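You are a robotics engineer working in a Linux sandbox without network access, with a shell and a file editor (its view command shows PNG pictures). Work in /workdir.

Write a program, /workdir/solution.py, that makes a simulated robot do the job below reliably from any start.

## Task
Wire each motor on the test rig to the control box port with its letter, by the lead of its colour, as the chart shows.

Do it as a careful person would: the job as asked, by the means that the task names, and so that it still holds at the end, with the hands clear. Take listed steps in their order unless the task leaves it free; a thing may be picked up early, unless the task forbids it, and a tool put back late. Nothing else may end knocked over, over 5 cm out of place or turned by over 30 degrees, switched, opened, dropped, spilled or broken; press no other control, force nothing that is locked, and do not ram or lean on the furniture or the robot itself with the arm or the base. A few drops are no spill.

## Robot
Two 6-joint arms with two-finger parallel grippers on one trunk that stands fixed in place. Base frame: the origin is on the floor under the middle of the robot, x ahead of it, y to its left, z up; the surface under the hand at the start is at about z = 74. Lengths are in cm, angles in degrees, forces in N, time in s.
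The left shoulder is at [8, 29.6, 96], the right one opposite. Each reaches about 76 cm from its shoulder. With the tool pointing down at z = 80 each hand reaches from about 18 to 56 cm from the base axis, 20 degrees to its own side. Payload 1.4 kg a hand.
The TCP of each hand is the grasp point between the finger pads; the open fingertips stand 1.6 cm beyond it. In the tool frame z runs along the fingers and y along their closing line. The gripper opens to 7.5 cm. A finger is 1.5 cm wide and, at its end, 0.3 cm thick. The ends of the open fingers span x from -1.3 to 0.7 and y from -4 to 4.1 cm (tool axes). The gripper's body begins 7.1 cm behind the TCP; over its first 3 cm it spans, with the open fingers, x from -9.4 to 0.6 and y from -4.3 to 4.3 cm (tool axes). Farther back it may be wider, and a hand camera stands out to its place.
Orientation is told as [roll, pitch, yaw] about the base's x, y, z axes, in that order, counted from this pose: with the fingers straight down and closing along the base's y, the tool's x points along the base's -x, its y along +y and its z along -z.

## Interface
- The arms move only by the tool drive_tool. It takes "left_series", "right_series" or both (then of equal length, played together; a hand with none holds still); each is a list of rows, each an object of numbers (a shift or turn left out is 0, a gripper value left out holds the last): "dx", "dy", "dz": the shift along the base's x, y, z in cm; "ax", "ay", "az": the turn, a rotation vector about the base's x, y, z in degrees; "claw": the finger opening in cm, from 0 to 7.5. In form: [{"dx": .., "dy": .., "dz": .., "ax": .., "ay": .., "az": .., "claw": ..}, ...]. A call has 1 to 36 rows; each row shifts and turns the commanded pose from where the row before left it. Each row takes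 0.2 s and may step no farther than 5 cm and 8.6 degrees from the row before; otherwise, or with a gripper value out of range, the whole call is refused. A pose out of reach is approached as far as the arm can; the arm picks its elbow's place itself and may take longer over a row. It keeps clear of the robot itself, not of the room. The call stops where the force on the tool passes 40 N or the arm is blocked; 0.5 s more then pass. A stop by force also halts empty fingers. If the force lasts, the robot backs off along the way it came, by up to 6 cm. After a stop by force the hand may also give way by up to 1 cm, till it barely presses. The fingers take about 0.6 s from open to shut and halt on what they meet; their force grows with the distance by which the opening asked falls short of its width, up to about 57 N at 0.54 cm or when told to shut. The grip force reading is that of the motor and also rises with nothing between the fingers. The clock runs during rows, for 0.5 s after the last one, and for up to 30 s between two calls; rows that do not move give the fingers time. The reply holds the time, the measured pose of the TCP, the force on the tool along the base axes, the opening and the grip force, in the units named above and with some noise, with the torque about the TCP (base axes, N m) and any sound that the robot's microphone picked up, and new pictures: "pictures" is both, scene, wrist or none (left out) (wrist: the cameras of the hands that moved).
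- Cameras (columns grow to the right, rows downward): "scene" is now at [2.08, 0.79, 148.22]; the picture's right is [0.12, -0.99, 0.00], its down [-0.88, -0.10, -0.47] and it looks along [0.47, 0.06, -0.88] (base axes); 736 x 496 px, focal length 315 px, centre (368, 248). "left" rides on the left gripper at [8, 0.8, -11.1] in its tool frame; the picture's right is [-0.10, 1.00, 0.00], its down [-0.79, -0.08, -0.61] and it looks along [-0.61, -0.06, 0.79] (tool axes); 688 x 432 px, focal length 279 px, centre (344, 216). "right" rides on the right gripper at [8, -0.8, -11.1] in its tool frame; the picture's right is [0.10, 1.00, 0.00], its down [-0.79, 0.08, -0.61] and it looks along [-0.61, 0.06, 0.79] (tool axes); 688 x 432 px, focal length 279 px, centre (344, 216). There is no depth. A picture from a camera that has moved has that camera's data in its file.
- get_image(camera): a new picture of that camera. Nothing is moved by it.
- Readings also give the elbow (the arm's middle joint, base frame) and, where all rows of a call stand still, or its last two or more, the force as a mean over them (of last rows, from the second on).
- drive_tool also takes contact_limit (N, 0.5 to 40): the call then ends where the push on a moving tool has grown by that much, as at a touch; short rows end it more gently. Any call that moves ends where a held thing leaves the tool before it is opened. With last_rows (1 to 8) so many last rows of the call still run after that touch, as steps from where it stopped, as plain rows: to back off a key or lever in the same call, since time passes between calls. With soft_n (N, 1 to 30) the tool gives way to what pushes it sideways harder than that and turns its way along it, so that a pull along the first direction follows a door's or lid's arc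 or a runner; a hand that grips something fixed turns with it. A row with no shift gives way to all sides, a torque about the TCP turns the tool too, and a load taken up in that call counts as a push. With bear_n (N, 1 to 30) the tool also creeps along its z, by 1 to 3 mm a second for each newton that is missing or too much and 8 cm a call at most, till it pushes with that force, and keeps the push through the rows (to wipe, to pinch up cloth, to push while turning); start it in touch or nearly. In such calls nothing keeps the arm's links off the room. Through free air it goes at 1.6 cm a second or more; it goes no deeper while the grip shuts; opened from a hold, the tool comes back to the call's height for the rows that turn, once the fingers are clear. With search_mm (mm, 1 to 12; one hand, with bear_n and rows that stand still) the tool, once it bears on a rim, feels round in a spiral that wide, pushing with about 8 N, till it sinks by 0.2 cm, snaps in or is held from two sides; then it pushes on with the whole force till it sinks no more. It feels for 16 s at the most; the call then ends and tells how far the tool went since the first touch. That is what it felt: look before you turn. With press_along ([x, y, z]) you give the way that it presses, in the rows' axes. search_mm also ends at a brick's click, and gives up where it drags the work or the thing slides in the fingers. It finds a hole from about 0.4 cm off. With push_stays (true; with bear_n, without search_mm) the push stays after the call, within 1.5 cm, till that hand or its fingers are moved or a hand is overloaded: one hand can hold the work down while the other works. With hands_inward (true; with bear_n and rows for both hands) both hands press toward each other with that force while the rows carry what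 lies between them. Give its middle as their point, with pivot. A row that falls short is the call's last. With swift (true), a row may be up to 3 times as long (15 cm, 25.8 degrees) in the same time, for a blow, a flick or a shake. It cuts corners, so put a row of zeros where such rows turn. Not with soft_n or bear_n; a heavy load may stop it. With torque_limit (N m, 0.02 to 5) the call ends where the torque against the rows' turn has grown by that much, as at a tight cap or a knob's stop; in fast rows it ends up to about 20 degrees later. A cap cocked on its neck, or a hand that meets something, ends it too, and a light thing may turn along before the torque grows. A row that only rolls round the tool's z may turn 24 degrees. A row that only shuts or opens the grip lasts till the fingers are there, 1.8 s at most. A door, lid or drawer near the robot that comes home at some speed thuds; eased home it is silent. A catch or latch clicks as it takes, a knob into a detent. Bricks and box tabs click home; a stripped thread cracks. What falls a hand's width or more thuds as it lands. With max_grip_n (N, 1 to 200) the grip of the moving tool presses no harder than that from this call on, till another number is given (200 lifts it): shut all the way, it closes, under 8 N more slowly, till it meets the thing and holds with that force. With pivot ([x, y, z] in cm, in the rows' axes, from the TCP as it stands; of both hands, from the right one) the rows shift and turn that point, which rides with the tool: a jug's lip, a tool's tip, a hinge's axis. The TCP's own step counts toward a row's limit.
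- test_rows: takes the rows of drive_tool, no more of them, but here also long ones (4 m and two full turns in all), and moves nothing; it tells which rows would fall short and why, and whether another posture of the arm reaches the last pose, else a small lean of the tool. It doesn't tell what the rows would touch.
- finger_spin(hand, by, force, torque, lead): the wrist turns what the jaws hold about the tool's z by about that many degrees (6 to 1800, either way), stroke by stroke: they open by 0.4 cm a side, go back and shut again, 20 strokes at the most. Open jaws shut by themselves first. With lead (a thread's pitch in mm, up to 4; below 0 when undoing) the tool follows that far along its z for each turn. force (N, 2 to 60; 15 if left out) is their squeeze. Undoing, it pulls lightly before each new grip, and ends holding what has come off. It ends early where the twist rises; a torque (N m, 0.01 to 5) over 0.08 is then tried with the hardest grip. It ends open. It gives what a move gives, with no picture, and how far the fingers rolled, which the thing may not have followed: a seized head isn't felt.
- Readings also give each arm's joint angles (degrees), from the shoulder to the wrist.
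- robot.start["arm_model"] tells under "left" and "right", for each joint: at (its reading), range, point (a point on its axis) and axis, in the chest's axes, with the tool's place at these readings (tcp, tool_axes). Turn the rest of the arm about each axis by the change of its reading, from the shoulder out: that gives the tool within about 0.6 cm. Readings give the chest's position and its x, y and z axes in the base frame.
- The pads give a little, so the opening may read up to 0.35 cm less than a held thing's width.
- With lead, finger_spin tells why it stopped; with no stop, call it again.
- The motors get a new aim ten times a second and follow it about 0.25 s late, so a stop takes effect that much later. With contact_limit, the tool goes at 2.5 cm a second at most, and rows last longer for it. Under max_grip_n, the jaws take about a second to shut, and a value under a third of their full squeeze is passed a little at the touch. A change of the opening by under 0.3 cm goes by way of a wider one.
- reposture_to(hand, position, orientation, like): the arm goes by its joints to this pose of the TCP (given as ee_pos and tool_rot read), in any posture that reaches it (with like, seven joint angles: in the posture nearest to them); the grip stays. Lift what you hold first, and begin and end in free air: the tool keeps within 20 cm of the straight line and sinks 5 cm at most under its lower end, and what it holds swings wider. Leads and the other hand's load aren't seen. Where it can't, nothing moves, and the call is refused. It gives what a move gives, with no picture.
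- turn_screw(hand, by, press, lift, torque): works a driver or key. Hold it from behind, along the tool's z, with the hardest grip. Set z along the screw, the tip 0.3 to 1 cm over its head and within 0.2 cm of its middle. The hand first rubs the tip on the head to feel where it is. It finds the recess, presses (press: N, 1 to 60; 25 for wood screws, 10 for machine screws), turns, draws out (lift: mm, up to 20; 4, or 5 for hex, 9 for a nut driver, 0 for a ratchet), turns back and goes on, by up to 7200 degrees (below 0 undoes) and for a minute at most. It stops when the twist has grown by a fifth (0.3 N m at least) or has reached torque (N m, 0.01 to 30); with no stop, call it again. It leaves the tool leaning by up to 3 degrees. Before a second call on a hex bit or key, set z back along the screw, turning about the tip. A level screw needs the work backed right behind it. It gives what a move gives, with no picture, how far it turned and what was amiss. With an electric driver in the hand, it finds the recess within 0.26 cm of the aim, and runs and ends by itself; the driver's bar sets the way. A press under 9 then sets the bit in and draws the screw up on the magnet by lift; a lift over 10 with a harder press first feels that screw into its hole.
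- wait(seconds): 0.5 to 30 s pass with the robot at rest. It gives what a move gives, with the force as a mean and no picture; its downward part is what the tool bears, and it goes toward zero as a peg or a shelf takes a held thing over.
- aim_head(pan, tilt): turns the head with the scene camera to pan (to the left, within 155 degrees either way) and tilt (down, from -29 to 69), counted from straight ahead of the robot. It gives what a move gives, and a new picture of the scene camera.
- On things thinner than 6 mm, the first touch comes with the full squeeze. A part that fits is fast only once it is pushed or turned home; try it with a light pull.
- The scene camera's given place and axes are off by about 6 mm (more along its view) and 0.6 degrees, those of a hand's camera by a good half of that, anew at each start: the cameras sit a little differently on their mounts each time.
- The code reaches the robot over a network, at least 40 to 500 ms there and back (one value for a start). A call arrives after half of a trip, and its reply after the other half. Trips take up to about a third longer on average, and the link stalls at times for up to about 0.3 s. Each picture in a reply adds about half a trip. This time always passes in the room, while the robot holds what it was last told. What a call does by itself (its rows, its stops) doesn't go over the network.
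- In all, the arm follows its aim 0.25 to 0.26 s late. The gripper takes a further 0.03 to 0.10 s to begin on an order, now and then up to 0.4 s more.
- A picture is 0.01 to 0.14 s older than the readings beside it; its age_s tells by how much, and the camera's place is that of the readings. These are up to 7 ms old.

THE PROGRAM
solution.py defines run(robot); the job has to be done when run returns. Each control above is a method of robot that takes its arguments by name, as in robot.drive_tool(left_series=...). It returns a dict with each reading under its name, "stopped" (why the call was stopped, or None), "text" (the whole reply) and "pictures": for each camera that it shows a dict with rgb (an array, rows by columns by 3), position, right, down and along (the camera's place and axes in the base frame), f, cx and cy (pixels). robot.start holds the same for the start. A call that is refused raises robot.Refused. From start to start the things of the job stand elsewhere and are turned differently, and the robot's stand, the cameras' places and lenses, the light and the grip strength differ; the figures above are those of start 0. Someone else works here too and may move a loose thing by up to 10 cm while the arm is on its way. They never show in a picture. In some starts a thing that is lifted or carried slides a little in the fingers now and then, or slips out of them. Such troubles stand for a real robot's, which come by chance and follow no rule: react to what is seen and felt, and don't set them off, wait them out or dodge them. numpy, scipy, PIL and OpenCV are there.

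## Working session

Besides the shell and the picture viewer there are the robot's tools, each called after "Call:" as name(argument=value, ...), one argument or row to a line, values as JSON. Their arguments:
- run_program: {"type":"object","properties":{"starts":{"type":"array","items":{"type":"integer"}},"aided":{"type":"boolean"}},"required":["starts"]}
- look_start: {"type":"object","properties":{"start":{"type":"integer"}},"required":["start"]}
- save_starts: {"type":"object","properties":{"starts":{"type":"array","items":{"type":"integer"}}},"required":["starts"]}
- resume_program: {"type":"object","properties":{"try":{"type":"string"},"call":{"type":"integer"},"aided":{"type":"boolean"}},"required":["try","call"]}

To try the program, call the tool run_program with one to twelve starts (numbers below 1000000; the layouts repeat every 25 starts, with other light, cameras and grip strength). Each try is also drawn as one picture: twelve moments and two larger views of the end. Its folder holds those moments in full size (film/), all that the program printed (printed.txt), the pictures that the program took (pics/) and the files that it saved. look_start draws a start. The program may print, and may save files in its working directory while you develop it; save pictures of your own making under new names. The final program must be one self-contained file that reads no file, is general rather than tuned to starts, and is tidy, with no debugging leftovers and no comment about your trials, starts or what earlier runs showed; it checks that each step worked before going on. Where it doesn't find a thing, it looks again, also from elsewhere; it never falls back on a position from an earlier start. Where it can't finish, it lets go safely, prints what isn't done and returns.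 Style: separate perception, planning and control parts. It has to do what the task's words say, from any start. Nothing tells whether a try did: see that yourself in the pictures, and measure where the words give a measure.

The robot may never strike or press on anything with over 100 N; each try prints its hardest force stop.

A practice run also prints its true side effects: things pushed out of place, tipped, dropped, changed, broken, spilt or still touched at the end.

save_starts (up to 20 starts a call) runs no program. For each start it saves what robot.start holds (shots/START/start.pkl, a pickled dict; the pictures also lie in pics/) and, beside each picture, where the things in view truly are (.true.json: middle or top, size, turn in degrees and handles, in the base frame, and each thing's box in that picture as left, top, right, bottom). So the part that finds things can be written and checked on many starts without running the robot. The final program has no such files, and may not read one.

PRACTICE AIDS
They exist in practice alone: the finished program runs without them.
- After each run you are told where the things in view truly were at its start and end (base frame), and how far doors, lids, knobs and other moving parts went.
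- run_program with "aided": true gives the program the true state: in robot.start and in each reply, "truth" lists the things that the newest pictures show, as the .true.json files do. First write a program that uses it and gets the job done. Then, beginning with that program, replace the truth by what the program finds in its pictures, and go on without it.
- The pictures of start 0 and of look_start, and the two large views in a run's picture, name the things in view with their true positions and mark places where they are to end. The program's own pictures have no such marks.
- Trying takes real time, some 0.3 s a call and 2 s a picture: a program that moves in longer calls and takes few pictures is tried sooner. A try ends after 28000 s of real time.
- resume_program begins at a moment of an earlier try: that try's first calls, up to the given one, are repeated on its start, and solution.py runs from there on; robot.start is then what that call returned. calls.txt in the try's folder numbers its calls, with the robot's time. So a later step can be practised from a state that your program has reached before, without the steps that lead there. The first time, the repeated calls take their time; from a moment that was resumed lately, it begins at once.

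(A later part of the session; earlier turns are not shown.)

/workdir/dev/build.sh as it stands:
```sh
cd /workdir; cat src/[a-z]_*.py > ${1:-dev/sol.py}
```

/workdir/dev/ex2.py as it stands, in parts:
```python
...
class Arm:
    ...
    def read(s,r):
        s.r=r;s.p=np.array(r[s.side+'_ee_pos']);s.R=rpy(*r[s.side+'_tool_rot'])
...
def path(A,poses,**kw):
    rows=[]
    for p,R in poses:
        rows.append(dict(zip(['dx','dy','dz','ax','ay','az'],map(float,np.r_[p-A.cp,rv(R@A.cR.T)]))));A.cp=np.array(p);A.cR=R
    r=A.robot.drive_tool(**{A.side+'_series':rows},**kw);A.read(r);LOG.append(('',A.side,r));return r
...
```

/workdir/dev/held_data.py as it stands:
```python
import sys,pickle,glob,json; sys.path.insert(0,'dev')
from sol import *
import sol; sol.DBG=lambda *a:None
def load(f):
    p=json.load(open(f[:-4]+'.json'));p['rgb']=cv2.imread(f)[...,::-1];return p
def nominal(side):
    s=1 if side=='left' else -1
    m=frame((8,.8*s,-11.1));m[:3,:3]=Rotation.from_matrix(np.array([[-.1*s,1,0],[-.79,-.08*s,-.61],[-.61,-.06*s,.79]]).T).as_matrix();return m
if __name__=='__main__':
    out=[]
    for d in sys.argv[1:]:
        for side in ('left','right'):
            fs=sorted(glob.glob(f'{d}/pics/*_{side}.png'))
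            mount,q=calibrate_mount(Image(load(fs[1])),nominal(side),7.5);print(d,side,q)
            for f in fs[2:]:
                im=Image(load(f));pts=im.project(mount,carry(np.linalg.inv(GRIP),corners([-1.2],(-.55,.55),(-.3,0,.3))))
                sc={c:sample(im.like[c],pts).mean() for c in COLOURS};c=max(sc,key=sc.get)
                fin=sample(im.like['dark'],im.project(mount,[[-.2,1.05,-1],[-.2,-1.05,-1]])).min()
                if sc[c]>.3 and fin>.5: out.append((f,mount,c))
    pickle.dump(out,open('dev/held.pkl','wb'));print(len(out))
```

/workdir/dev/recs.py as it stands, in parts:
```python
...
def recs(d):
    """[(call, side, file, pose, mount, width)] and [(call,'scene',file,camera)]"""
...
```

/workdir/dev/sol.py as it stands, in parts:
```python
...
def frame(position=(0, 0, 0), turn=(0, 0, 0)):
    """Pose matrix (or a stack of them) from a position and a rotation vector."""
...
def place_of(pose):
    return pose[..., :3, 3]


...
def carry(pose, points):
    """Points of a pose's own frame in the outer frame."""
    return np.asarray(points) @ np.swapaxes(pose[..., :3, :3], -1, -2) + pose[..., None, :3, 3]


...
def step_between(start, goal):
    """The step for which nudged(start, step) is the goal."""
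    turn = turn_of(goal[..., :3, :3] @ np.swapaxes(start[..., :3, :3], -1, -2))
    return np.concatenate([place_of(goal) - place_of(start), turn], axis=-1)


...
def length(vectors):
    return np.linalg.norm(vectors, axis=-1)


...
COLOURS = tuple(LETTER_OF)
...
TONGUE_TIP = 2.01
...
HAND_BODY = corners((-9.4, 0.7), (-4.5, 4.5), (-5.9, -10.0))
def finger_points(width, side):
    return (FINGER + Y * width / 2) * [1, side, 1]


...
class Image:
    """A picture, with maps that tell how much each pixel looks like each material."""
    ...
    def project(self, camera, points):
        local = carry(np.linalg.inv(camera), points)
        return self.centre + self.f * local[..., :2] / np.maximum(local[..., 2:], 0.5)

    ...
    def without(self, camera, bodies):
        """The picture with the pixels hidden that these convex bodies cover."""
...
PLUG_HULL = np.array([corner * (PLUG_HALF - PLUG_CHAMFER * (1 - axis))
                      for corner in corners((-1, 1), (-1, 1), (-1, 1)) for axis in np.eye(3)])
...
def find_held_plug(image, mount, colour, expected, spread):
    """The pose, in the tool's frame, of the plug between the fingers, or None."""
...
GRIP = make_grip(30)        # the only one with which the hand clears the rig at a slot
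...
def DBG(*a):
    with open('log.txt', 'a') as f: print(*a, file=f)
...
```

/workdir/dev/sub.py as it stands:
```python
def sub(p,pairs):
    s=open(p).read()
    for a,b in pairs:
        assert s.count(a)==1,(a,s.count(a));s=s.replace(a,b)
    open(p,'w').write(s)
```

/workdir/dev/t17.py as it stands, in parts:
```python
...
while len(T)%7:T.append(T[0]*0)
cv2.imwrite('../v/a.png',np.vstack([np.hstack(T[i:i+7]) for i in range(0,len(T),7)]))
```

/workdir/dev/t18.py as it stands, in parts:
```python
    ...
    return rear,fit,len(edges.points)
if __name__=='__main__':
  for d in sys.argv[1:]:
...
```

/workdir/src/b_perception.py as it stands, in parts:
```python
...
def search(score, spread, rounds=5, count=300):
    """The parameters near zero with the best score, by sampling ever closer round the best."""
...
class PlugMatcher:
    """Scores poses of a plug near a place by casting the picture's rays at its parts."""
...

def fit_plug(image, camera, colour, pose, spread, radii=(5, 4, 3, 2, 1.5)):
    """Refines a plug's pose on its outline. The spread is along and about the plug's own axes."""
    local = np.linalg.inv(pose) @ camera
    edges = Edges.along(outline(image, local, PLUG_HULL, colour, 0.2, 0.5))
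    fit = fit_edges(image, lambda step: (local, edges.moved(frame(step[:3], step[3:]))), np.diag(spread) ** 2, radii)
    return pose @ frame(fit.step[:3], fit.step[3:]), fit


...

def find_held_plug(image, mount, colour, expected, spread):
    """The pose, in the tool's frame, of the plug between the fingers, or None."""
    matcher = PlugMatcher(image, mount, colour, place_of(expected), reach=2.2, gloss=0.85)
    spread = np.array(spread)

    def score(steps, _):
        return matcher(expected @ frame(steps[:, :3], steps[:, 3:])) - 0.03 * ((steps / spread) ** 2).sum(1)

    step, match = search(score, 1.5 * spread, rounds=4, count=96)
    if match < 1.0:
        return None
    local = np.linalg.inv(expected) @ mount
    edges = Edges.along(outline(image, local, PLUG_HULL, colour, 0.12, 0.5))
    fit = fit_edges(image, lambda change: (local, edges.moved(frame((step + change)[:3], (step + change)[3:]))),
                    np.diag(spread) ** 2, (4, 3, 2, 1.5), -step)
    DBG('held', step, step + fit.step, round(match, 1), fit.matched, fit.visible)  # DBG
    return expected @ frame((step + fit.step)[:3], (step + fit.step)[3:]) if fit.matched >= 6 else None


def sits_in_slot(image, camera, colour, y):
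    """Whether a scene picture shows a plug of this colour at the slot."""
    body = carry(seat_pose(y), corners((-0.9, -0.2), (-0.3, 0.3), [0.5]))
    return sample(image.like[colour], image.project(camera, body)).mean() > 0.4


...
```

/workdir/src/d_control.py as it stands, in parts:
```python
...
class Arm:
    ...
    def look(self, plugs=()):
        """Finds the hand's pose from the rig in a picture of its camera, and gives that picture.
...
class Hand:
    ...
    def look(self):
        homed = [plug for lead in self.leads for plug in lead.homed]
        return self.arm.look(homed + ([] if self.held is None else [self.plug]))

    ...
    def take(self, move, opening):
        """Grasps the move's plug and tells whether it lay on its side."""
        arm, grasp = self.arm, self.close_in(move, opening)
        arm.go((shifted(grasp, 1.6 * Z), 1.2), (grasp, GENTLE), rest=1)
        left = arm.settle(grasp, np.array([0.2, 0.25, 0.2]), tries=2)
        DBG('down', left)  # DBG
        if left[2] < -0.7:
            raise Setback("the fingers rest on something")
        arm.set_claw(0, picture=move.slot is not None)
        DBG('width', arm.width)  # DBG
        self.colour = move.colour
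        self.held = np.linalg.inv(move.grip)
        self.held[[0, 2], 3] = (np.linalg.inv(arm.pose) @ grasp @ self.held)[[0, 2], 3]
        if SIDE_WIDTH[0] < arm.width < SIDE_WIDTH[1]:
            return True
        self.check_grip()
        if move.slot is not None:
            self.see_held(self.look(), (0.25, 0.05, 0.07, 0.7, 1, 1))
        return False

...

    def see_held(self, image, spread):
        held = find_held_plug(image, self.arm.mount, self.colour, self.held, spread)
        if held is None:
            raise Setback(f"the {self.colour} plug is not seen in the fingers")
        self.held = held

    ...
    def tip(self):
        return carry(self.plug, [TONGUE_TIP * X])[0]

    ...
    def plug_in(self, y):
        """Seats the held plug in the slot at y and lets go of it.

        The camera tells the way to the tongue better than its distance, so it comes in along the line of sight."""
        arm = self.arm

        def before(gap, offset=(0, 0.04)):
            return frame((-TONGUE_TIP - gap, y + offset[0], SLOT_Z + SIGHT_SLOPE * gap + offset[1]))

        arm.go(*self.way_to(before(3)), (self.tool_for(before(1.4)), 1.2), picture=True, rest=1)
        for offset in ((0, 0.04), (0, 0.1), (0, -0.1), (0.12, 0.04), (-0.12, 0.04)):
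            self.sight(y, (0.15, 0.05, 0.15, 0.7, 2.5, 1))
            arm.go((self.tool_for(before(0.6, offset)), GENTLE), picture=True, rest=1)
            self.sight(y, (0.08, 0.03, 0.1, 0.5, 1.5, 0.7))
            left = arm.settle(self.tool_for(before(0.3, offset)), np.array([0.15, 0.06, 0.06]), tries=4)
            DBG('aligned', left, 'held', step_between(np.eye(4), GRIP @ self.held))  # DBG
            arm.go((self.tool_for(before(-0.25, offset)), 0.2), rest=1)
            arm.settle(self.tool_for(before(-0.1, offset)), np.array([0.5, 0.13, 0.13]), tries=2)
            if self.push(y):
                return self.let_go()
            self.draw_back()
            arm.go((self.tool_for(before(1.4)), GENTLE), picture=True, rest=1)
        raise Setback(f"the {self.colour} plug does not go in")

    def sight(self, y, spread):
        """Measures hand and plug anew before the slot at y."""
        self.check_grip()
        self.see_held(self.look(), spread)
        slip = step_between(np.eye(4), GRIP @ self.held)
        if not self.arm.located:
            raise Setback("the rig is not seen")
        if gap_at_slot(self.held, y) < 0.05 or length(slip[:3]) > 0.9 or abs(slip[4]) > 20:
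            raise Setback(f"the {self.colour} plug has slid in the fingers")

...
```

Call:
run_program(
  starts=[119,122,118,109,102,104,105,106],
)

```text
start 119: the program ran to its end; ended at 680 s after 289 calls; force stops 0; side effects: none; picture: runs/019_start119/film.png
truly, at the start (base frame, cm): blue motor lead middle [31.5, 26.3, 74.3]; blue plug middle [43.0, 28.5, 74.6], turned -94.0 degrees; blue plug middle [42.6, 22.5, 74.6], turned -94.0 degrees; yellow motor lead middle [27.1, 9.9, 74.3]; yellow plug middle [38.8, 10.0, 74.6], turned -105.0 degrees; yellow plug middle [37.3, 4.2, 74.6], turned -105.0 degrees; green motor lead middle [33.8, 8.3, 75.2]; green plug middle [44.9, 7.7, 74.6], turned -106.0 degrees; green plug middle [43.3, 1.9, 74.6], turned -106.0 degrees; red motor lead middle [33.3, -6.4, 74.3]; red plug middle [44.8, -7.8, 74.6], turned -112.0 degrees; red plug middle [42.6, -13.4, 74.6], turned -112.0 degrees
truly, at the end (base frame, cm): blue motor lead middle [41.2, -10.0, 76.1]; blue plug middle [51.2, 0.8, 77.4], turned -90.0 degrees; blue plug middle [51.2, -21.0, 77.4], turned -90.0 degrees; yellow motor lead middle [40.1, -8.2, 75.7]; yellow plug middle [51.2, -3.6, 77.4], turned -90.0 degrees; yellow plug middle [51.2, -12.5, 77.4], turned -90.0 degrees; green motor lead middle [41.4, 16.4, 76.4]; green plug middle [51.2, 27.0, 77.4], turned -89.0 degrees; green plug middle [51.2, 5.2, 77.4], turned -91.0 degrees; red motor lead middle [40.1, 14.1, 75.9]; red plug middle [51.2, 18.5, 77.4], turned -90.0 degrees; red plug middle [51.2, 9.6, 77.4], turned -90.0 degrees
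All four motors are wired.

start 122: the program ran to its end; ended at 641 s after 261 calls; force stops 0; side effects: none; picture: runs/019_start122/film.png
truly, at the start (base frame, cm): blue motor lead middle [33.8, 14.5, 74.3]; blue plug middle [43.0, 21.1, 74.6], turned -70.0 degrees; blue plug middle [45.7, 15.7, 74.6], turned -73.0 degrees; yellow motor lead middle [32.7, 10.4, 74.5]; yellow plug middle [45.5, 8.5, 74.6], turned -107.0 degrees; yellow plug middle [40.3, 3.2, 74.6], turned -108.0 degrees; green motor lead middle [29.3, -20.8, 74.3]; green plug middle [38.1, -13.2, 74.6], turned -64.0 degrees; green plug middle [40.7, -18.6, 74.6], turned -64.0 degrees; red motor lead middle [34.5, -32.0, 74.3]; red plug middle [45.9, -29.7, 74.6], turned -94.0 degrees; red plug middle [45.5, -35.7, 74.6], turned -94.0 degrees
truly, at the end (base frame, cm): blue motor lead middle [41.2, -20.0, 76.2]; blue plug middle [51.2, -9.2, 77.4], turned -90.0 degrees; blue plug middle [51.2, -31.0, 77.5], turned -90.0 degrees; yellow motor lead middle [40.1, -18.2, 75.7]; yellow plug middle [51.2, -13.6, 77.4], turned -90.0 degrees; yellow plug middle [51.2, -22.5, 77.4], turned -90.0 degrees; green motor lead middle [41.3, 6.0, 75.7]; green plug middle [51.2, 17.0, 77.4], turned -90.0 degrees; green plug middle [51.2, -4.8, 77.4], turned -90.0 degrees; red motor lead middle [40.1, 4.0, 75.8]; red plug middle [51.2, 8.5, 77.4], turned -90.0 degrees; red plug middle [51.2, -0.4, 77.4], turned -90.0 degrees
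All four motors are wired.

start 118: the program ran to its end; ended at 591 s after 255 calls; force stops 0; side effects: none; picture: runs/019_start118/film.png
truly, at the start (base frame, cm): blue motor lead middle [30.1, 34.1, 74.3]; blue plug middle [41.8, 34.6, 74.6], turned -103.0 degrees; blue plug middle [40.5, 28.7, 74.6], turned -103.0 degrees; yellow motor lead middle [32.2, 12.3, 74.3]; yellow plug middle [43.0, 16.7, 74.6], turned -83.0 degrees; yellow plug middle [43.7, 10.7, 74.6], turned -83.0 degrees; green motor lead middle [29.0, 2.7, 74.4]; green plug middle [41.2, 5.0, 74.6], turned -89.0 degrees; green plug middle [39.2, -1.6, 75.0], turned -92.0 degrees; red motor lead middle [34.8, -3.1, 74.3]; red plug middle [46.3, -3.0, 74.6], turned -106.0 degrees; red plug middle [45.1, -8.9, 74.6], turned -103.0 degrees
truly, at the end (base frame, cm): blue motor lead middle [41.2, -5.0, 76.2]; blue plug middle [51.2, 5.8, 77.4], turned -90.0 degrees; blue plug middle [51.2, -16.0, 77.4], turned -91.0 degrees; yellow motor lead middle [40.1, -3.1, 75.7]; yellow plug middle [51.2, 1.4, 77.4], turned -90.0 degrees; yellow plug middle [51.2, -7.5, 77.4], turned -90.0 degrees; green motor lead middle [41.3, 21.0, 75.7]; green plug middle [51.2, 32.0, 77.4], turned -90.0 degrees; green plug middle [51.2, 10.2, 77.4], turned -90.0 degrees; red motor lead middle [40.1, 18.9, 75.8]; red plug middle [51.2, 23.5, 77.4], turned -90.0 degrees; red plug middle [51.2, 14.6, 77.4], turned -90.0 degrees
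All four motors are wired.

start 109: the program ran to its end; ended at 685 s after 276 calls; force stops 0; side effects: none; picture: runs/019_start109/film.png
truly, at the start (base frame, cm): blue motor lead middle [34.3, 2.4, 74.4]; blue plug middle [44.2, 8.4, 74.6], turned -71.0 degrees; blue plug middle [46.0, 2.8, 74.6], turned -77.0 degrees; yellow motor lead middle [31.2, -4.9, 74.3]; yellow plug middle [42.4, -4.8, 74.6], turned -107.0 degrees; yellow plug middle [41.8, -10.6, 74.6], turned -105.0 degrees; green motor lead middle [29.7, -14.3, 74.3]; green plug middle [40.9, -17.7, 74.6], turned -122.0 degrees; green plug middle [37.7, -22.8, 74.6], turned -122.0 degrees; red motor lead middle [35.5, -33.5, 74.3]; red plug middle [46.6, -29.9, 74.6], turned -87.0 degrees; red plug middle [46.9, -35.9, 74.6], turned -87.0 degrees
truly, at the end (base frame, cm): blue motor lead middle [41.2, -25.0, 76.2]; blue plug middle [51.2, -14.2, 77.5], turned -89.0 degrees; blue plug middle [51.2, -36.0, 77.4], turned -90.0 degrees; yellow motor lead middle [40.1, -23.0, 75.7]; yellow plug middle [51.2, -18.6, 77.5], turned -90.0 degrees; yellow plug middle [51.2, -27.5, 77.4], turned -90.0 degrees; green motor lead middle [41.3, 1.0, 75.7]; green plug middle [51.2, 12.0, 77.4], turned -90.0 degrees; green plug middle [51.2, -9.8, 77.4], turned -90.0 degrees; red motor lead middle [40.1, -1.2, 75.8]; red plug middle [51.2, 3.5, 77.4], turned -90.0 degrees; red plug middle [51.2, -5.4, 77.4], turned -90.0 degrees
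All four motors are wired.

start 102: the program ran to its end; ended at 677 s after 265 calls; force stops 0; side effects: none; picture: runs/019_start102/film.png
truly, at the start (base frame, cm): blue motor lead middle [27.3, 21.0, 74.3]; blue plug middle [38.9, 20.6, 74.6], turned -107.0 degrees; blue plug middle [37.2, 14.9, 74.6], turned -107.0 degrees; yellow motor lead middle [30.8, -0.2, 74.3]; yellow plug middle [41.8, 3.7, 74.6], turned -85.0 degrees; yellow plug middle [42.2, -2.3, 74.6], turned -86.0 degrees; green motor lead middle [32.9, -12.8, 74.3]; green plug middle [42.7, -6.3, 74.6], turned -71.0 degrees; green plug middle [44.6, -12.0, 74.6], turned -71.0 degrees; red motor lead middle [33.7, -26.4, 74.3]; red plug middle [44.5, -21.9, 74.6], turned -82.0 degrees; red plug middle [45.3, -27.8, 74.6], turned -82.0 degrees; wiring chart middle [71.6, -8.7, 83.8], turned -94.0 degrees
truly, at the end (base frame, cm): blue motor lead middle [41.2, -15.1, 76.2]; blue plug middle [51.2, -4.2, 77.4], turned -90.0 degrees; blue plug middle [51.2, -26.0, 77.4], turned -90.0 degrees; yellow motor lead middle [40.1, -13.0, 75.7]; yellow plug middle [51.2, -8.6, 77.4], turned -90.0 degrees; yellow plug middle [51.2, -17.5, 77.4], turned -90.0 degrees; green motor lead middle [41.3, 11.1, 75.7]; green plug middle [51.2, 22.0, 77.4], turned -90.0 degrees; green plug middle [51.2, 0.2, 77.4], turned -90.0 degrees; red motor lead middle [40.1, 8.8, 75.8]; red plug middle [51.2, 13.5, 77.4], turned -90.0 degrees; red plug middle [51.2, 4.6, 77.4], turned -90.0 degrees
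All four motors are wired.

start 104: the program ran to its end; ended at 858 s after 371 calls; force stops 0; side effects: none; picture: runs/019_start104/film.png
truly, at the start (base frame, cm): blue motor lead middle [30.5, 16.0, 74.3]; blue plug middle [42.0, 18.1, 74.6], turned -95.0 degrees; blue plug middle [41.5, 12.1, 74.6], turned -95.0 degrees; yellow motor lead middle [27.0, 5.9, 74.3]; yellow plug middle [38.7, 6.8, 74.6], turned -100.0 degrees; yellow plug middle [37.6, 0.9, 74.6], turned -100.0 degrees; green motor lead middle [29.9, -7.7, 74.3]; green plug middle [40.7, -3.2, 74.6], turned -82.0 degrees; green plug middle [41.5, -9.1, 74.6], turned -82.0 degrees; red motor lead middle [24.5, -22.6, 74.3]; red plug middle [34.2, -16.0, 74.6], turned -71.0 degrees; red plug middle [36.1, -21.7, 74.6], turned -71.0 degrees
truly, at the end (base frame, cm): blue motor lead middle [41.2, -15.1, 76.2]; blue plug middle [51.2, -4.2, 77.4], turned -90.0 degrees; blue plug middle [51.2, -26.0, 77.4], turned -90.0 degrees; yellow motor lead middle [40.1, -13.1, 75.7]; yellow plug middle [51.2, -8.6, 77.4], turned -90.0 degrees; yellow plug middle [51.2, -17.5, 77.4], turned -90.0 degrees; green motor lead middle [41.3, 11.0, 75.7]; green plug middle [51.2, 22.0, 77.4], turned -90.0 degrees; green plug middle [51.2, 0.2, 77.4], turned -90.0 degrees; red motor lead middle [40.1, 8.8, 75.8]; red plug middle [51.2, 13.5, 77.4], turned -89.0 degrees; red plug middle [51.2, 4.6, 77.4], turned -90.0 degrees
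Trying anew: the blue plug can't be reached this way.
All four motors are wired.

start 105: the program ran to its end; ended at 630 s after 262 calls; force stops 0; side effects: none; picture: runs/019_start105/film.png
truly, at the start (base frame, cm): blue motor lead middle [34.4, 15.7, 74.3]; blue plug middle [41.9, 24.6, 74.6], turned -54.0 degrees; blue plug middle [45.4, 19.7, 74.6], turned -55.0 degrees; yellow motor lead middle [29.0, 7.0, 74.5]; yellow plug middle [39.6, 11.9, 74.6], turned -78.0 degrees; yellow plug middle [40.4, 7.2, 74.7], turned -76.0 degrees; green motor lead middle [31.6, 3.4, 74.4]; green plug middle [43.1, 1.1, 74.6], turned -115.0 degrees; green plug middle [40.5, -4.2, 74.6], turned -116.0 degrees; red motor lead middle [28.8, -17.5, 74.3]; red plug middle [38.2, -10.5, 74.6], turned -68.0 degrees; red plug middle [40.4, -16.0, 74.6], turned -68.0 degrees; wiring chart middle [70.3, -2.4, 83.8], turned -90.0 degrees
truly, at the end (base frame, cm): blue motor lead middle [41.2, -10.0, 76.2]; blue plug middle [51.2, 0.8, 77.5], turned -89.0 degrees; blue plug middle [51.2, -21.0, 77.4], turned -90.0 degrees; yellow motor lead middle [40.1, -8.4, 75.7]; yellow plug middle [51.2, -3.6, 77.4], turned -90.0 degrees; yellow plug middle [51.2, -12.5, 77.4], turned -90.0 degrees; green motor lead middle [41.3, 16.0, 75.7]; green plug middle [51.2, 27.0, 77.4], turned -89.0 degrees; green plug middle [51.2, 5.2, 77.4], turned -90.0 degrees; red motor lead middle [40.1, 13.9, 75.8]; red plug middle [51.2, 18.5, 77.4], turned -90.0 degrees; red plug middle [51.2, 9.6, 77.4], turned -90.0 degrees
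All four motors are wired.

start 106: the program ran to its end; ended at 671 s after 259 calls; force stops 0; side effects: none; picture: runs/019_start106/film.png
truly, at the start (base frame, cm): blue motor lead middle [25.1, 19.0, 74.3]; blue plug middle [36.6, 21.3, 74.6], turned -93.0 degrees; blue plug middle [36.2, 15.3, 74.6], turned -93.0 degrees; yellow motor lead middle [36.2, 7.9, 74.3]; yellow plug middle [47.6, 5.5, 74.6], turned -117.0 degrees; yellow plug middle [44.9, 0.2, 74.6], turned -117.0 degrees; green motor lead middle [35.4, -3.3, 74.3]; green plug middle [46.6, -6.3, 74.6], turned -120.0 degrees; green plug middle [43.7, -11.5, 74.6], turned -120.0 degrees; red motor lead middle [28.2, -23.5, 74.3]; red plug middle [39.6, -21.1, 74.6], turned -93.0 degrees; red plug middle [39.3, -27.1, 74.6], turned -93.0 degrees
truly, at the end (base frame, cm): blue motor lead middle [41.2, -15.0, 76.2]; blue plug middle [51.2, -4.2, 77.4], turned -90.0 degrees; blue plug middle [51.2, -26.0, 77.4], turned -90.0 degrees; yellow motor lead middle [40.1, -13.1, 75.7]; yellow plug middle [51.2, -8.6, 77.4], turned -90.0 degrees; yellow plug middle [51.2, -17.5, 77.4], turned -90.0 degrees; green motor lead middle [41.3, 11.1, 75.7]; green plug middle [51.2, 22.0, 77.4], turned -90.0 degrees; green plug middle [51.2, 0.2, 77.4], turned -90.0 degrees; red motor lead middle [40.1, 8.8, 75.8]; red plug middle [51.2, 13.5, 77.4], turned -90.0 degrees; red plug middle [51.2, 4.6, 77.4], turned -90.0 degrees
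Trying anew: the yellow plug is not where it was.
All four motors are wired.
```

```bash
cd /workdir && cat > dev/an.py <<'E'
import sys,re
"""anomalies only"""
num=lambda l:[float(x) for x in re.findall(r'-?\d+\.\d*',l)]
for d in sys.argv[1:]:
    moves=[];seat=[];s=''
    for l in open(d+'/log.txt'):
        l=re.sub(r'\s+',' ',l).replace('[ ','[').replace(' ]',']').strip();k=l.split()[0]
        if k=='survey':
            s=l[7:]
            if len(re.findall(r'\(',s))+sum(x.count('1') for x in re.findall(r'[rgby]([01][01])',s))<8 and moves: moves[-1][1].append('MISSING '+s)
        elif k=='MOVE':
            m=re.match(r'MOVE (\w)\w+ (\w)\w+ ([a-z ]+) \[(\S+) (\S+)\] (\S+) (\S+) -> \[(\S+) (\S+)\] (\S+) slot (\S+)',l).groups()
            t=f"#{s.split()[-1]} {m[0]}{m[1].upper()}{'' if m[2]=='usual' else ' '+m[2]} ({float(m[3]):.0f},{float(m[4]):.0f},{m[5]}){'' if m[6]=='0' else ' sk'+m[6]}>"+(f"({float(m[7]):.0f},{float(m[8]):.0f},{m[9]})" if m[10]=='None' else f"slot{m[10]}" if m[10]!="lift" else f"LIFT({float(m[8]):.0f})")
            moves.append([t,['.'] if m[10]=='lift' or m[2]!='usual' or float(m[3])>-2 else [],[]])
        elif not moves:
            if k in('stopped','HEARD'): print('  pre',l)
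        elif k=='down':
            if max(map(abs,num(l)))>.45: moves[-1][1].append(l)
        elif k=='width':
            if not 1.4<float(l.split()[1])<1.6: moves[-1][1].append(l)
        elif k=='plug':
            if 'True' in l: moves[-1][1].append('onside')
        elif k=='aligned':
            v=num(l);moves[-1][2].append(f"| h{v[3]},{v[5]},{v[7]:.0f}")
        elif k=='touch': moves[-1][2].append('T'+','.join(map(str,num(l))))
        elif k=='push': moves[-1][2].append(f"P{l.split()[1]}:"+','.join(map(str,num(l)[:3]))+(' SNAP' if 'snap' in l else ''))
        elif k=='seat':
            v=l.split('] ')[1].split()
            seat.append(v[0]+('' if int(v[1])>.55*int(v[3]) else '?'))
        elif k in('look','held','plan','rig'): pass
        elif k=='lag':
            if max(map(abs,num(l)[:3]))>1.6: moves[-1][1].append(l[:130])
        else: moves[-1][1].append(l[:130])
    print('==',d.split('/')[-1],len(moves),'moves; seat',*seat)
    for t,a,p in moves:
        if a or sum(x[0]=='T' for x in p)>1 or any(x.startswith('P21') for x in p): print('  ',t,*a,*(p if sum(x[0]=='T' for x in p)>1 or any(x.startswith('P21') for x in p) else []))
E
python dev/an.py runs/019*; python dev/lg.py runs/019_start104 | cut -c1-60 | sed 's/|.*//' | tr '\n' ' '
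```

```text
== 019_start102 27 moves; seat 0.08 0.07 0.03 0.05 0.01 0.01 0.04 0.04
   #120 rL (-9,14,20)>slot0 | h0.23,-0.05,-1 T0.12,0.01,-0.17 P7:-0.03,0.03,-0.17 | h0.23,-0.04,-0 T0.07,0.01,0.07 P7:0.38,-0.04,0.11 P15:0.8,-0.21,0.07 SNAP
== 019_start104 38 moves; seat 0.08 0.01 0.05 0.07 0.08 0.03 0.02 0.07
   #123 rL (-8,-7,-49)>slot1 | h-0.01,0.02,-2 T0.07,0.0,-0.23 P7:-0.03,-0.03,-0.27 | h-0.06,0.01,-2 T-0.02,0.09,0.13 P7:0.31,-0.1,0.14 P15:0.78,-0.05,0.12 SNAP
   #189 yR (-7,10,24)>slot0 | h0.05,-0.07,2 T0.17,0.04,0.12 P7:0.3,0.05,0.08 P15:0.06,-0.14,-0.33 | h0.06,-0.08,3 T0.19,0.01,0.12 P7:0.25,-0.04,-0.09 P15:1.16,0.19,-0.06 SNAP
   #259 bL steep (-13,26,18)>(-13,26,0) .
   #280 bL leaning back (-13,26,20)>(-13,26,0) .
   #287 bL steep (-12,26,22)>(-13,26,0) .
   #295 bL leaning back (-13,26,24)>(-13,26,0) . SETBACK the blue plug can't be reached this way call 296
   #315 bL steep (-12,26,29) sk-12>(-7,10,0) .
   #329 bL (-7,10,20)>slot0 | h0.43,-0.02,3 T0.17,0.09,0.1 P7:0.23,0.09,-0.06 P15:-0.03,0.56,-0.26 | h0.43,-0.01,2 T0.25,0.07,-0.0 P7:0.75,-0.05,-0.02 P15:1.09,-0.29,0.02 SNAP
== 019_start105 28 moves; seat 0.12 0.09 0.06 0.06 0.03 0.06 0.04 0.05
   #22 yL (-12,4,11)>LIFT(15) .
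== 019_start106 27 moves; seat 0.06 0.05 0.05 0.04 0.07 0.08 0.05 0.06
   #36 yL (-10,19,13)>(-7,30,0) SETBACK the yellow plug is not where it was call 37
   #40 yL steep (-10,19,13)>(-7,30,0) .
== 019_start109 29 moves; seat 0.07 0.06 0.03 0.06 0.07 0.09 0.06 0.03
   #8 bL (-8,20,21)>LIFT(45) .
   #257 bR (-7,-12,-13)>slot1 lag [-22.94 64.78 8.76 0.08 7.5 23.31] ["left hand out of reach, approached as far as the arm can: row 5 (row 5: the arm can't tak
== 019_start118 26 moves; seat 0.11 0.09 0.05 0.05 0.07 0.04 0.04 0.05
   #50 gL (-11,-3,2)>LIFT(17) .
   #168 yL (-12,3,53)>slot0 | h0.14,-0.01,-2 T0.08,-0.09,0.05 P7:0.2,-0.07,0.04 | h0.14,-0.0,-2 T0.07,-0.02,0.04 P7:0.37,-0.09,0.1 P15:0.74,-0.21,0.06 SNAP
== 019_start119 27 moves; seat 0.11 0.05 0.01 0.02 0.01 0.12 0.07 0.12
   #22 gL (-9,-1,-16)>LIFT(17) .
   #60 gL (-7,17,10)>LIFT(3) .
   #225 bL (-10,12,23)>slot0 | h0.35,-0.01,1 T0.24,-0.09,-0.12 P7:0.09,0.11,-0.59 | h0.34,-0.03,1 T0.25,0.07,-0.03 P7:0.18,0.1,-0.27 | h0.34,-0.03,1 T0.29,-0.08,-0.19 P7:0.06,0.07,-0.54 | h0.33,-0.05,1 T0.2,0.13,-0.04 P7:0.08,0.11,-0.26 | h0.1,-0.05,-7 T0.1,-0.14,-0.07 P7:0.26,-0.13,-0.05 P15:0.8,-0.26,-0.05 SNAP
   #264 bR (-10,-11,-22)>slot1 | h0.01,-0.09,-2 T0.25,-0.04,-0.01 P7:0.25,0.04,-0.07 P15:0.24,0.04,0.08 | h-0.01,-0.09,-2 T0.28,0.06,0.14 P7:0.46,0.02,-0.07 P15:1.05,0.14,-0.01 SNAP
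== 019_start122 27 moves; seat 0.04 0.04 0.03 0.07 0.04 0.02 0.03 0.07
   #8 bL (-10,28,19)>LIFT(45) .
== runs/019_start104  #8 bL (-11,14,-5)>(-7,16,0) #15 bL (-11,20,-5)>(-7,39,0) #22 bL (-8,17,-40)>(-13,34,0) #31 yL (-14,9,-11)>(-10,20,0) #38 yL (-15,3,-32)>(-10,14,0) #45 yL (-10,19,3)>(-7,30,0) #52 yL (-10,13,-32)>(-13,24,0) #59 gL (-12,-1,3)>(-10,9,0) #66 gL (-11,-7,-23)>slot1  #79 gL (-8,11,25)>slot0  #91 rR (-18,-14,19) sk12>(-13,-2,0) #98 rL (-16,-20,-36)>(-7,-8,0) #106 rL (-12,-1,12)>slot0  #123 rL (-8,-7,-49)>slot1  #149 yL (-13,24,-4)>(-10,12,0) #158 yL (-9,29,20)>(-13,24,0) #167 yR (-10,12,-10)>(-13,2,0) #174 yL (-13,24,43)>(-7,10,0) #181 yR (-13,1,-30)>(-7,-12,0) #189 yR (-7,10,24)>slot0  #211 yR (-5,-13,-7)>slot1  #224 bL (-13,34,0)>(-7,20,25) #231 bL (-10,38,44)>(-13,26,0) #238 bL (-12,26,13)>(-13,26,0) #245 bL (-12,26,14)>(-13,26,0) #252 bL (-12,26,16) sk-12>(-13,26,0) #259 bL steep (-13,26,18)>(-13,26,0) #266 bL (-12,26,15) sk12>(-13,26,0) #273 bL (-12,26,20)>(-13,26,0) #280 bL leaning back (-13,26,20)>(-13,26,0) #287 bL steep (-12,26,22)>(-13,26,0) #295 bL leaning back (-13,26,24)>(-13,26,0) SETBACK the blue      before: r11 g11 b00(-13,26,24)(-7,19,18) y11 call 295 #299 bL (-13,26,22) sk12>(-13,26,0) #306 bL (-7,19,19)>(-13,3,-25) #315 bL steep (-12,26,29) sk-12>(-7,10,0) #322 bR (-13,3,-33)>(-7,-12,0) #329 bL (-7,10,20)>slot0  #352 bR (-7,-12,-16)>slot1   end: r11 g11 b11 y11 call 365 
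```

```bash
cd /workdir/dev && awk '/call 225$/,/call 264$/' ../runs/019_start119/log.txt | grep -E "^(held|plug|down|aligned)" | sed 's/  */ /g' | cut -c1-140; cat > t19.py <<'E'
from recs import *
def crop(im,c,s,size=300,span=6):
    k=size/(span*s);M=np.array([[k,0,size/2-k*(c[0]-.5)],[0,k,size/2-k*(c[1]-.5)]])
    return cv2.warpAffine(np.clip(im.rgb,0,255).astype(np.uint8)[...,::-1],M,(size,size),flags=cv2.INTER_CUBIC),lambda p:(p-c)*k+size/2
if __name__=='__main__':
  T=[]
  for d,calls,colour in(('019_start119',(228,230,231,253,254),'blue'),('019_start104',(330,333,334,335,336,337),'blue')):
    for r in recs('../runs/'+d):
        if r[1]=='scene' or not calls[0]<=r[0]<=calls[-1] or r[5]>2: continue
        im=Image(load(r[2]));im=im.without(r[4],[finger_points(r[5]+.12,s) for s in(1,-1)]+[HAND_BODY])
        exp=np.linalg.inv(GRIP)
        c=im.project(r[4],[place_of(exp)])[0];o,m=crop(im,c,im.f/length(place_of(r[4])-place_of(exp)),280,4.5)
        sol.DBG=lambda *a:print(d,r[0],*a)
        h=find_held_plug(im,r[4],colour,exp,(0.25,0.05,0.15,0.7,2.5,1))
        for p in m(im.project(r[4],carry(h,PLUG_HULL))): cv2.circle(o,tuple(np.round(p).astype(int)),1,(0,255,255),-1)
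        o=np.ascontiguousarray(o[::-1,::-1]);cv2.putText(o,str(r[0]),(2,14),0,.5,(255,255,255),1);T.append(o)
  T=T[:3]+T[-5:]
  while len(T)%4:T.append(T[0]*0)
  cv2.imwrite('../v/a.png',np.vstack([np.hstack(T[i:i+4]) for i in range(0,len(T),4)]))
E
python t19.py | sed 's/  */ /g' | cut -c1-150
```

```text
plug [-9.71 12.06 0.6 ] 24 False [ 0.4 -0.1 0. -0. -0. 1.04]
down [ 0.16 0.05 -0.04]
held [ 0.02 -0. 0.07 -0.3 0.9 -0.21] [ 0.16 0. -0.05 0.13 1.29 -0.15] 3.5 17 22
held [-0.28 0. 0.13 -0.22 -6.08 0.3 ] [ 0.03 -0. 0.08 0.08 -0.31 -0.07] 4.0 11 22
held [-0.14 -0.02 -0.02 0.15 -2.35 0.02] [ 0. -0. 0. 0.03 -0. -0.03] 3.6 11 22
aligned [ 0.11 0.01 -0.02] held [ 0.35 -0. -0.01 0.24 0.97 -0.24]
held [-0.16 -0.01 -0.07 -0.41 -5.49 0.34] [-0.01 0. -0.02 0.05 0.07 -0.04] 3.9 11 22
held [-0.11 -0.01 -0.03 0.03 -2.86 0.4 ] [-0. 0. -0. 0.01 0. -0.01] 3.6 11 22
aligned [-0.01 0. -0.06] held [ 0.34 -0. -0.03 0.3 1.04 -0.3 ]
held [-0.16 0.02 -0.03 -0.23 -7.03 1.18] [ 0. -0. 0. 0.11 -0.01 -0.09] 3.8 11 22
held [-0.09 -0.01 -0.04 -0.24 -2.71 0.51] [ 0. -0. 0. 0.08 -0.01 -0.07] 3.7 11 22
aligned [ 0.05 -0.04 -0.03] held [ 0.34 -0. -0.03 0.49 1.02 -0.46]
held [-0.2 0.02 -0.04 0.04 -6.31 1.23] [-0.01 -0. -0.03 -0.09 0.11 0.07] 3.9 11 22
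held [-0.1 -0.01 -0.03 -0.23 -2.65 0.46] [ 0. 0. 0. -0.03 -0. 0.03] 3.7 11 22
aligned [-0.11 0.04 -0.05] held [ 0.33 0. -0.05 0.37 1.13 -0.35]
held [-0.24 -0.02 -0.02 0.67 -5.65 0.19] [-0.2 -0.02 -0.01 -0.16 -6.22 0.3 ] 3.9 20 24
held [-0.02 0.01 0.01 0.07 -0.18 -0.5 ] [-0.03 -0. 0.01 0.02 -1.51 -0.04] 4.4 19 24
aligned [-0.05 -0.02 -0.03] held [ 0.1 -0.02 -0.05 0.21 -6.6 -0.11]
019_start119 228 held [-0.04 -0.01 0.12 -0.54 0.44 0.32] [ 0.15 -0. -0. 0.17 2.72 -0.19] 3.5 18 22
019_start119 229 held [-0.34 0.03 0.2 0.83 -4.03 -0.68] [-0.24 0.02 0.16 0.15 -5.7 -0.27] 4.0 19 24
019_start119 230 held [-0.19 0.02 0.1 -0.5 -4.84 -0.5 ] [-0.18 -0. 0.12 0.16 -5.96 -0.22] 4.1 19 24
019_start119 235 held [-0.26 0.02 0.13 0.14 -4.59 0.69] [-0.17 -0. 0.1 0.14 -5.46 -0.2 ] 4.1 20 24
019_start119 236 held [ 0.02 0.02 0. 0.2 -4.7 0.32] [-0.21 0.02 0.13 0.19 -4.87 -0.3 ] 4.1 19 24
019_start119 243 held [-0.06 0. 0.04 -0.2 -3.77 0.48] [-0.17 -0. 0.11 0.26 -5.5 -0.3 ] 4.1 20 24
019_start119 244 held [ 0.04 0.05 -0.02 0.09 -4.71 0.57] [-0.22 0.02 0.13 0.22 -5.13 -0.34] 4.1 19 24
019_start119 249 held [-0.06 0. 0.04 -0.2 -3.77 0.48] [-0.13 -0. 0.07 0.09 -4.39 -0.13] 4.1 20 24
019_start119 250 held [-0.09 0. 0.06 -0.18 -3.5 0.46] [-0.15 -0. 0.08 0.1 -4.63 -0.14] 4.1 20 24
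019_start104 332 held [ 0.16 -0.01 0.19 -0.47 1.37 0.55] [ 0.27 -0. 0.05 0.14 3.75 -0.16] 2.8 18 22
019_start104 333 held [ 0.08 0.03 0.24 -0.1 2.64 -0.68] [ 0.25 -0. 0.07 0.02 2.94 -0.06] 3.0 18 22
019_start104 334 held [ 0.14 -0. 0.26 0.23 1.46 -0.14] [ 0.27 -0. 0.06 0.24 3.66 -0.21] 3.1 18 22
```

View /workdir/v/a.png

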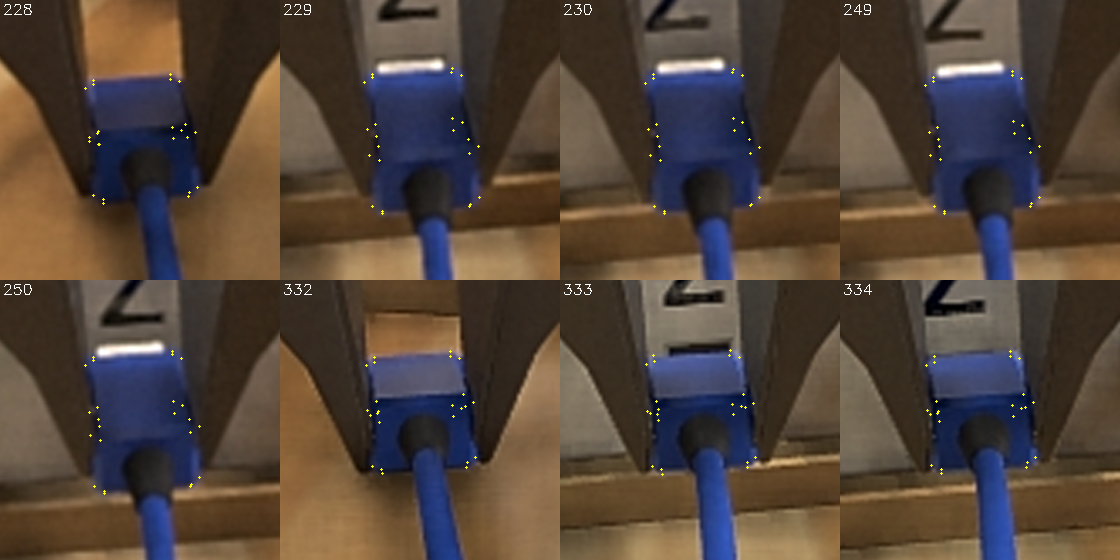

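```bash
cd /workdir && cat > dev/st1.py <<'E'
import sys,re,glob,numpy as np
num=lambda l:[float(x) for x in re.findall(r'-?\d+\.\d*(?:e-?\d+)?',l)]
R=[]
for d in sys.argv[1:]:
    for l in open(d+'/log.txt'):
        k=l.split()[0]
        if k=='MOVE': col=l.split()[1];H=[];side=l.split()[2];y=l.split()[-1]
        if k=='held': H.append(num(l)[6:12]+[int(l.split()[-2])/int(l.split()[-1])])
        if k=='aligned': h=num(l)[3:]
        if k=='push' and 'snap' in l and H:
            H=np.array(H);R.append((col,y,num(l)[0]-.85,H[0,0],H[1:,0].sum(),h[0],h[4],H[:,6].min(),len(H)))
for c in('red','green','blue','yellow'):
  for y in '01':
    A=np.array([r[2:] for r in R if r[0]==c and r[1]==y]);print(c,y,len(A),'err %.2f±%.2f first %.2f±%.2f later %.2f±%.2f h %.2f±%.2f pitch %.1f±%.1f match %.2f±%.2f n %.1f'%(*np.c_[A.mean(0),A.std(0)].ravel()[:13],))
A=np.array([r[2:] for r in R]);print(np.corrcoef(A[:,:5].T)[0].round(2),A[:,0].std(),(A[:,0]-A[:,1]).std(),(A[:,0]-A[:,2]).std(),(A[:,0]-A[:,1]-A[:,2]).std())
print(np.linalg.lstsq(np.c_[A[:,1:3],A[:,3]-A[:,1]-A[:,2],np.ones(len(A))],A[:,0],rcond=None)[0]);print(np.sort(A[:,5])[:15].round(2))
E
python dev/st1.py runs/017* runs/019*
```

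```text
red 0 12 err 0.01±0.07 first 0.13±0.09 later -0.03±0.02 h 0.07±0.09 pitch -1.5±0.9 match 0.71±0.03 n 3.3
red 1 12 err -0.01±0.04 first 0.06±0.04 later -0.04±0.02 h -0.01±0.10 pitch -1.6±0.7 match 0.72±0.03 n 3.2
green 0 12 err 0.08±0.05 first 0.12±0.06 later -0.03±0.03 h 0.05±0.12 pitch -1.0±0.6 match 0.73±0.01 n 3.0
green 1 12 err 0.01±0.04 first 0.10±0.06 later -0.04±0.03 h 0.01±0.15 pitch -1.3±0.6 match 0.72±0.03 n 3.0
blue 0 12 err 0.29±0.13 first 0.26±0.07 later -0.01±0.07 h 0.29±0.09 pitch 1.1±2.5 match 0.75±0.11 n 4.2
blue 1 12 err 0.13±0.07 first 0.15±0.10 later -0.02±0.02 h 0.09±0.13 pitch -1.0±0.8 match 0.75±0.03 n 3.2
yellow 0 12 err 0.06±0.16 first 0.13±0.07 later -0.03±0.05 h 0.09±0.16 pitch -0.7±2.3 match 0.65±0.08 n 3.3
yellow 1 12 err 0.09±0.06 first 0.13±0.06 later -0.05±0.03 h 0.08±0.08 pitch -1.9±1.2 match 0.58±0.14 n 3.0
[1.   0.69 0.42 0.57 0.64] 0.12498055404297458 0.09094549411216343 0.1141908049299748 0.08998691793425062
[ 0.87554217  0.62806142  0.04095997 -0.0155174 ]
[0.31 0.32 0.5  0.5  0.5  0.5  0.5  0.56 0.59 0.59 0.61 0.62 0.64 0.64
 0.64]
```

```bash
cd /workdir && python - <<'E'
import sys;sys.path.insert(0,'dev')
from sub import sub
s=open('src/b_perception.py').read()
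a=s.index('def find_held_plug');b=s.index('def sits_in_slot')
s=s[:a]+'''def find_held_plug(image, mount, colour, expected):
    """The pose, in the tool's frame, of the plug between the fingers, or None.

    It is taken to be about where it was, unless its outline fits much better where it may have slid to."""
    matcher = PlugMatcher(image, mount, colour, place_of(expected), reach=2.2, gloss=0.85)
    slide = np.array([0.15, 0.05, 0.3, 1, 8, 1])

    def score(steps, _):
        return matcher(expected @ frame(steps[:, :3], steps[:, 3:])) - 0.03 * ((steps / slide) ** 2).sum(1)

    step, match = search(score, slide, rounds=5, count=96)
    if match < 1.0:
        return None
    (still, as_still), (slid, as_slid) = (
        fit_plug(image, mount, colour, pose, spread, (4, 3, 2, 1.5), spacing=0.12) for pose, spread in (
            (expected, (0.05, 0.04, 0.08, 0.7, 1.5, 1)), (expected @ frame(step[:3], step[3:]), (0.05, 0.05, 0.15, 1, 5, 1))))
    pose, fit = (slid, as_slid) if as_slid.matched > as_still.matched + 3 else (still, as_still)
    DBG('held', step, step_between(np.eye(4), np.linalg.inv(expected) @ pose), round(match, 1), 'SLID' if pose is slid else '', as_still.matched, as_slid.matched, fit.matched, fit.visible)  # DBG
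    return pose if fit.matched >= 6 else None


'''+s[b:]
open('src/b_perception.py','w').write(s)
sub('src/b_perception.py',[('radii=(5, 4, 3, 2, 1.5)):','radii=(5, 4, 3, 2, 1.5), spacing=0.2):'),('PLUG_HULL, colour, 0.2, 0.5))','PLUG_HULL, colour, spacing, 0.5))')])
sub('src/d_control.py',[
('self.see_held(self.look(), (0.25, 0.05, 0.07, 0.7, 1, 1))','self.see_held()'),
('''    def see_held(self, image, spread):
        held = find_held_plug(image, self.arm.mount, self.colour, self.held, spread)''','''    def see_held(self):
        held = find_held_plug(self.look(), self.arm.mount, self.colour, self.held)'''),
('self.sight(y, (0.15, 0.05, 0.15, 0.7, 2.5, 1))','self.sight(y)'),('self.sight(y, (0.08, 0.03, 0.1, 0.5, 1.5, 0.7))','self.sight(y)'),
('def sight(self, y, spread):','def sight(self, y):'),('self.see_held(self.look(), spread)','self.see_held()')])
E
sh dev/build.sh && cd dev && cat > t20.py <<'E'
from t19 import *
import re
num=lambda l:[float(x) for x in re.findall(r'-?\d+\.\d*(?:e-?\d+)?',l)]
T=[];E=[];inv=np.linalg.inv
for d in sys.argv[1:]:
    R={r[0]:r for r in recs(d) if r[1]!='scene'}
    for l in open(d+'/log.txt'):
        k=l.split()[0]
        if k=='MOVE': col=l.split()[1];H=[];C=[]
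        if k=='look': call=int(l.split()[-1])
        if k=='held': H.append(num(l)[6:12]);C.append(call)
        if k=='aligned': h=np.array(num(l)[3:])
        if k=='push' and 'snap' in l and H:
            p=h-np.sum(H,0);p[[1,3,4,5]]=0;held=inv(GRIP)@frame(p[:3],p[3:]);out=[]
            for c in C:
                r=R[c];im=Image(load(r[2])).without(r[4],[finger_points(r[5]+.12,s) for s in(1,-1)]+[HAND_BODY])
                L=[];sol.DBG=lambda *a:L.append(a)
                new=find_held_plug(im,r[4],col,held)
                if new is None: out.append('NONE')
                else: held=new
                if not L: continue
                out.append(f"{c}:{L[0][4]}{L[0][5]}/{L[0][6]}")
                if L[0][4] or L[0][7]<13:
                    o,m=crop(im,im.project(r[4],[place_of(held)])[0],im.f/length(place_of(r[4])-place_of(held)),170,4)
                    for q in m(im.project(r[4],carry(held,PLUG_HULL))): cv2.circle(o,tuple(np.round(q).astype(int)),0,(255,0,255),-1)
                    o=np.ascontiguousarray(o[::-1,::-1]);cv2.putText(o,d[-3:]+' '+out[-1],(2,12),0,.4,(255,255,255),1);T.append(o)
            old=inv(GRIP)@frame(h[:3],h[3:]);tip=lambda x:carry(GRIP@x,[TONGUE_TIP*X])[0]
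            e=np.array(num(l)[:3])-(.85,0,0);E.append((COLOURS.index(col),*e,*(e+tip(held)-tip(old))))
            if any('S' in o or 'N' in o for o in out) or abs(E[-1][4])>.2: print(d[-3:],col,*out,step_between(np.eye(4),GRIP@held),np.array(E[-1][1:]))
E=np.array(E)
for i,c in enumerate(COLOURS): print(c,E[E[:,0]==i,1:].mean(0),E[E[:,0]==i,1:].std(0))
T=T[:24]
while len(T)%8:T.append(T[0]*0)
cv2.imwrite('../v/a.png',np.vstack([np.hstack(T[i:i+8]) for i in range(0,len(T),8)]))
E
python t20.py ../runs/017* ../runs/019* | sed 's/  */ /g'
```

```text
rt1 blue 224:SLID11/19 225:18/18 226:18/18 234:19/19 235:19/19 [ 0.06 0. 0.06 -0.26 4.54 0.49] [ 0.44 -0.22 -0.1 0.07 -0.21 0.01]
rt3 yellow 173:20/20 174:SLID13/20 175:17/17 [-0.2 -0.01 0. 0.72 -4.3 0.91] [-0.09 -0.12 0.13 -0.06 -0.1 0.13]
104 yellow 214:15/15 215:SLID14/18 216:18/16 [-0. 0.01 -0.02 -0.03 -1.08 0.12] [0.03 0.09 0.03 0.08 0.1 0.02]
105 yellow 163:SLID11/17 164:17/17 165:17/17 [-0.07 -0.03 0.22 0.69 4.81 0. ] [ 0.11 -0.22 0.01 -0.27 -0.25 0.11]
106 blue 227:SLID11/18 228:19/19 229:19/17 [ 0.06 -0.03 0.12 -0. 4.99 0.31] [ 0.26 -0.11 -0.01 0.06 -0.13 0.03]
109 blue 246:20/20 247:19/20 248:20/20 [ 0.03 -0. -0.09 -0.59 2.93 0.64] [ 0.44 0.25 -0.05 0.23 0.26 -0.01]
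119 yellow 180:16/16 181:14/14 182:15/16 [ 0.16 -0. 0.07 0.08 -1.56 -0.09] [-0.12 -0.27 0.11 -0.21 -0.26 0.13]
119 blue 228:17/17 229:SLID11/20 230:20/20 235:21/20 236:19/19 243:21/21 244:20/20 249:20/19 250:21/20 255:20/20 256:20/20 [ 0.13 -0.03 -0.07 0.39 -7.45 -0.68] [-0.05 -0.26 -0.05 -0.02 -0.29 -0.04]
122 yellow 156:SLID12/16 157:18/17 158:17/17 [-0.06 0.01 0.1 -0.75 4.51 -0.14] [ 0.26 0.18 -0.03 -0. 0.18 0.05]
red [-0. -0.13 0.06 -0.06 -0.13 0.07] [0.06 0.1 0.04 0.06 0.1 0.05]
green [ 0.04 -0.12 0.02 -0.02 -0.11 0.04] [0.06 0.11 0.03 0.08 0.11 0.03]
blue [0.21 0.03 0. 0.04 0.03 0.05] [0.13 0.2 0.06 0.08 0.2 0.05]
yellow [ 0.08 0.04 0.05 -0.02 0.05 0.07] [0.12 0.14 0.05 0.1 0.14 0.04]
```

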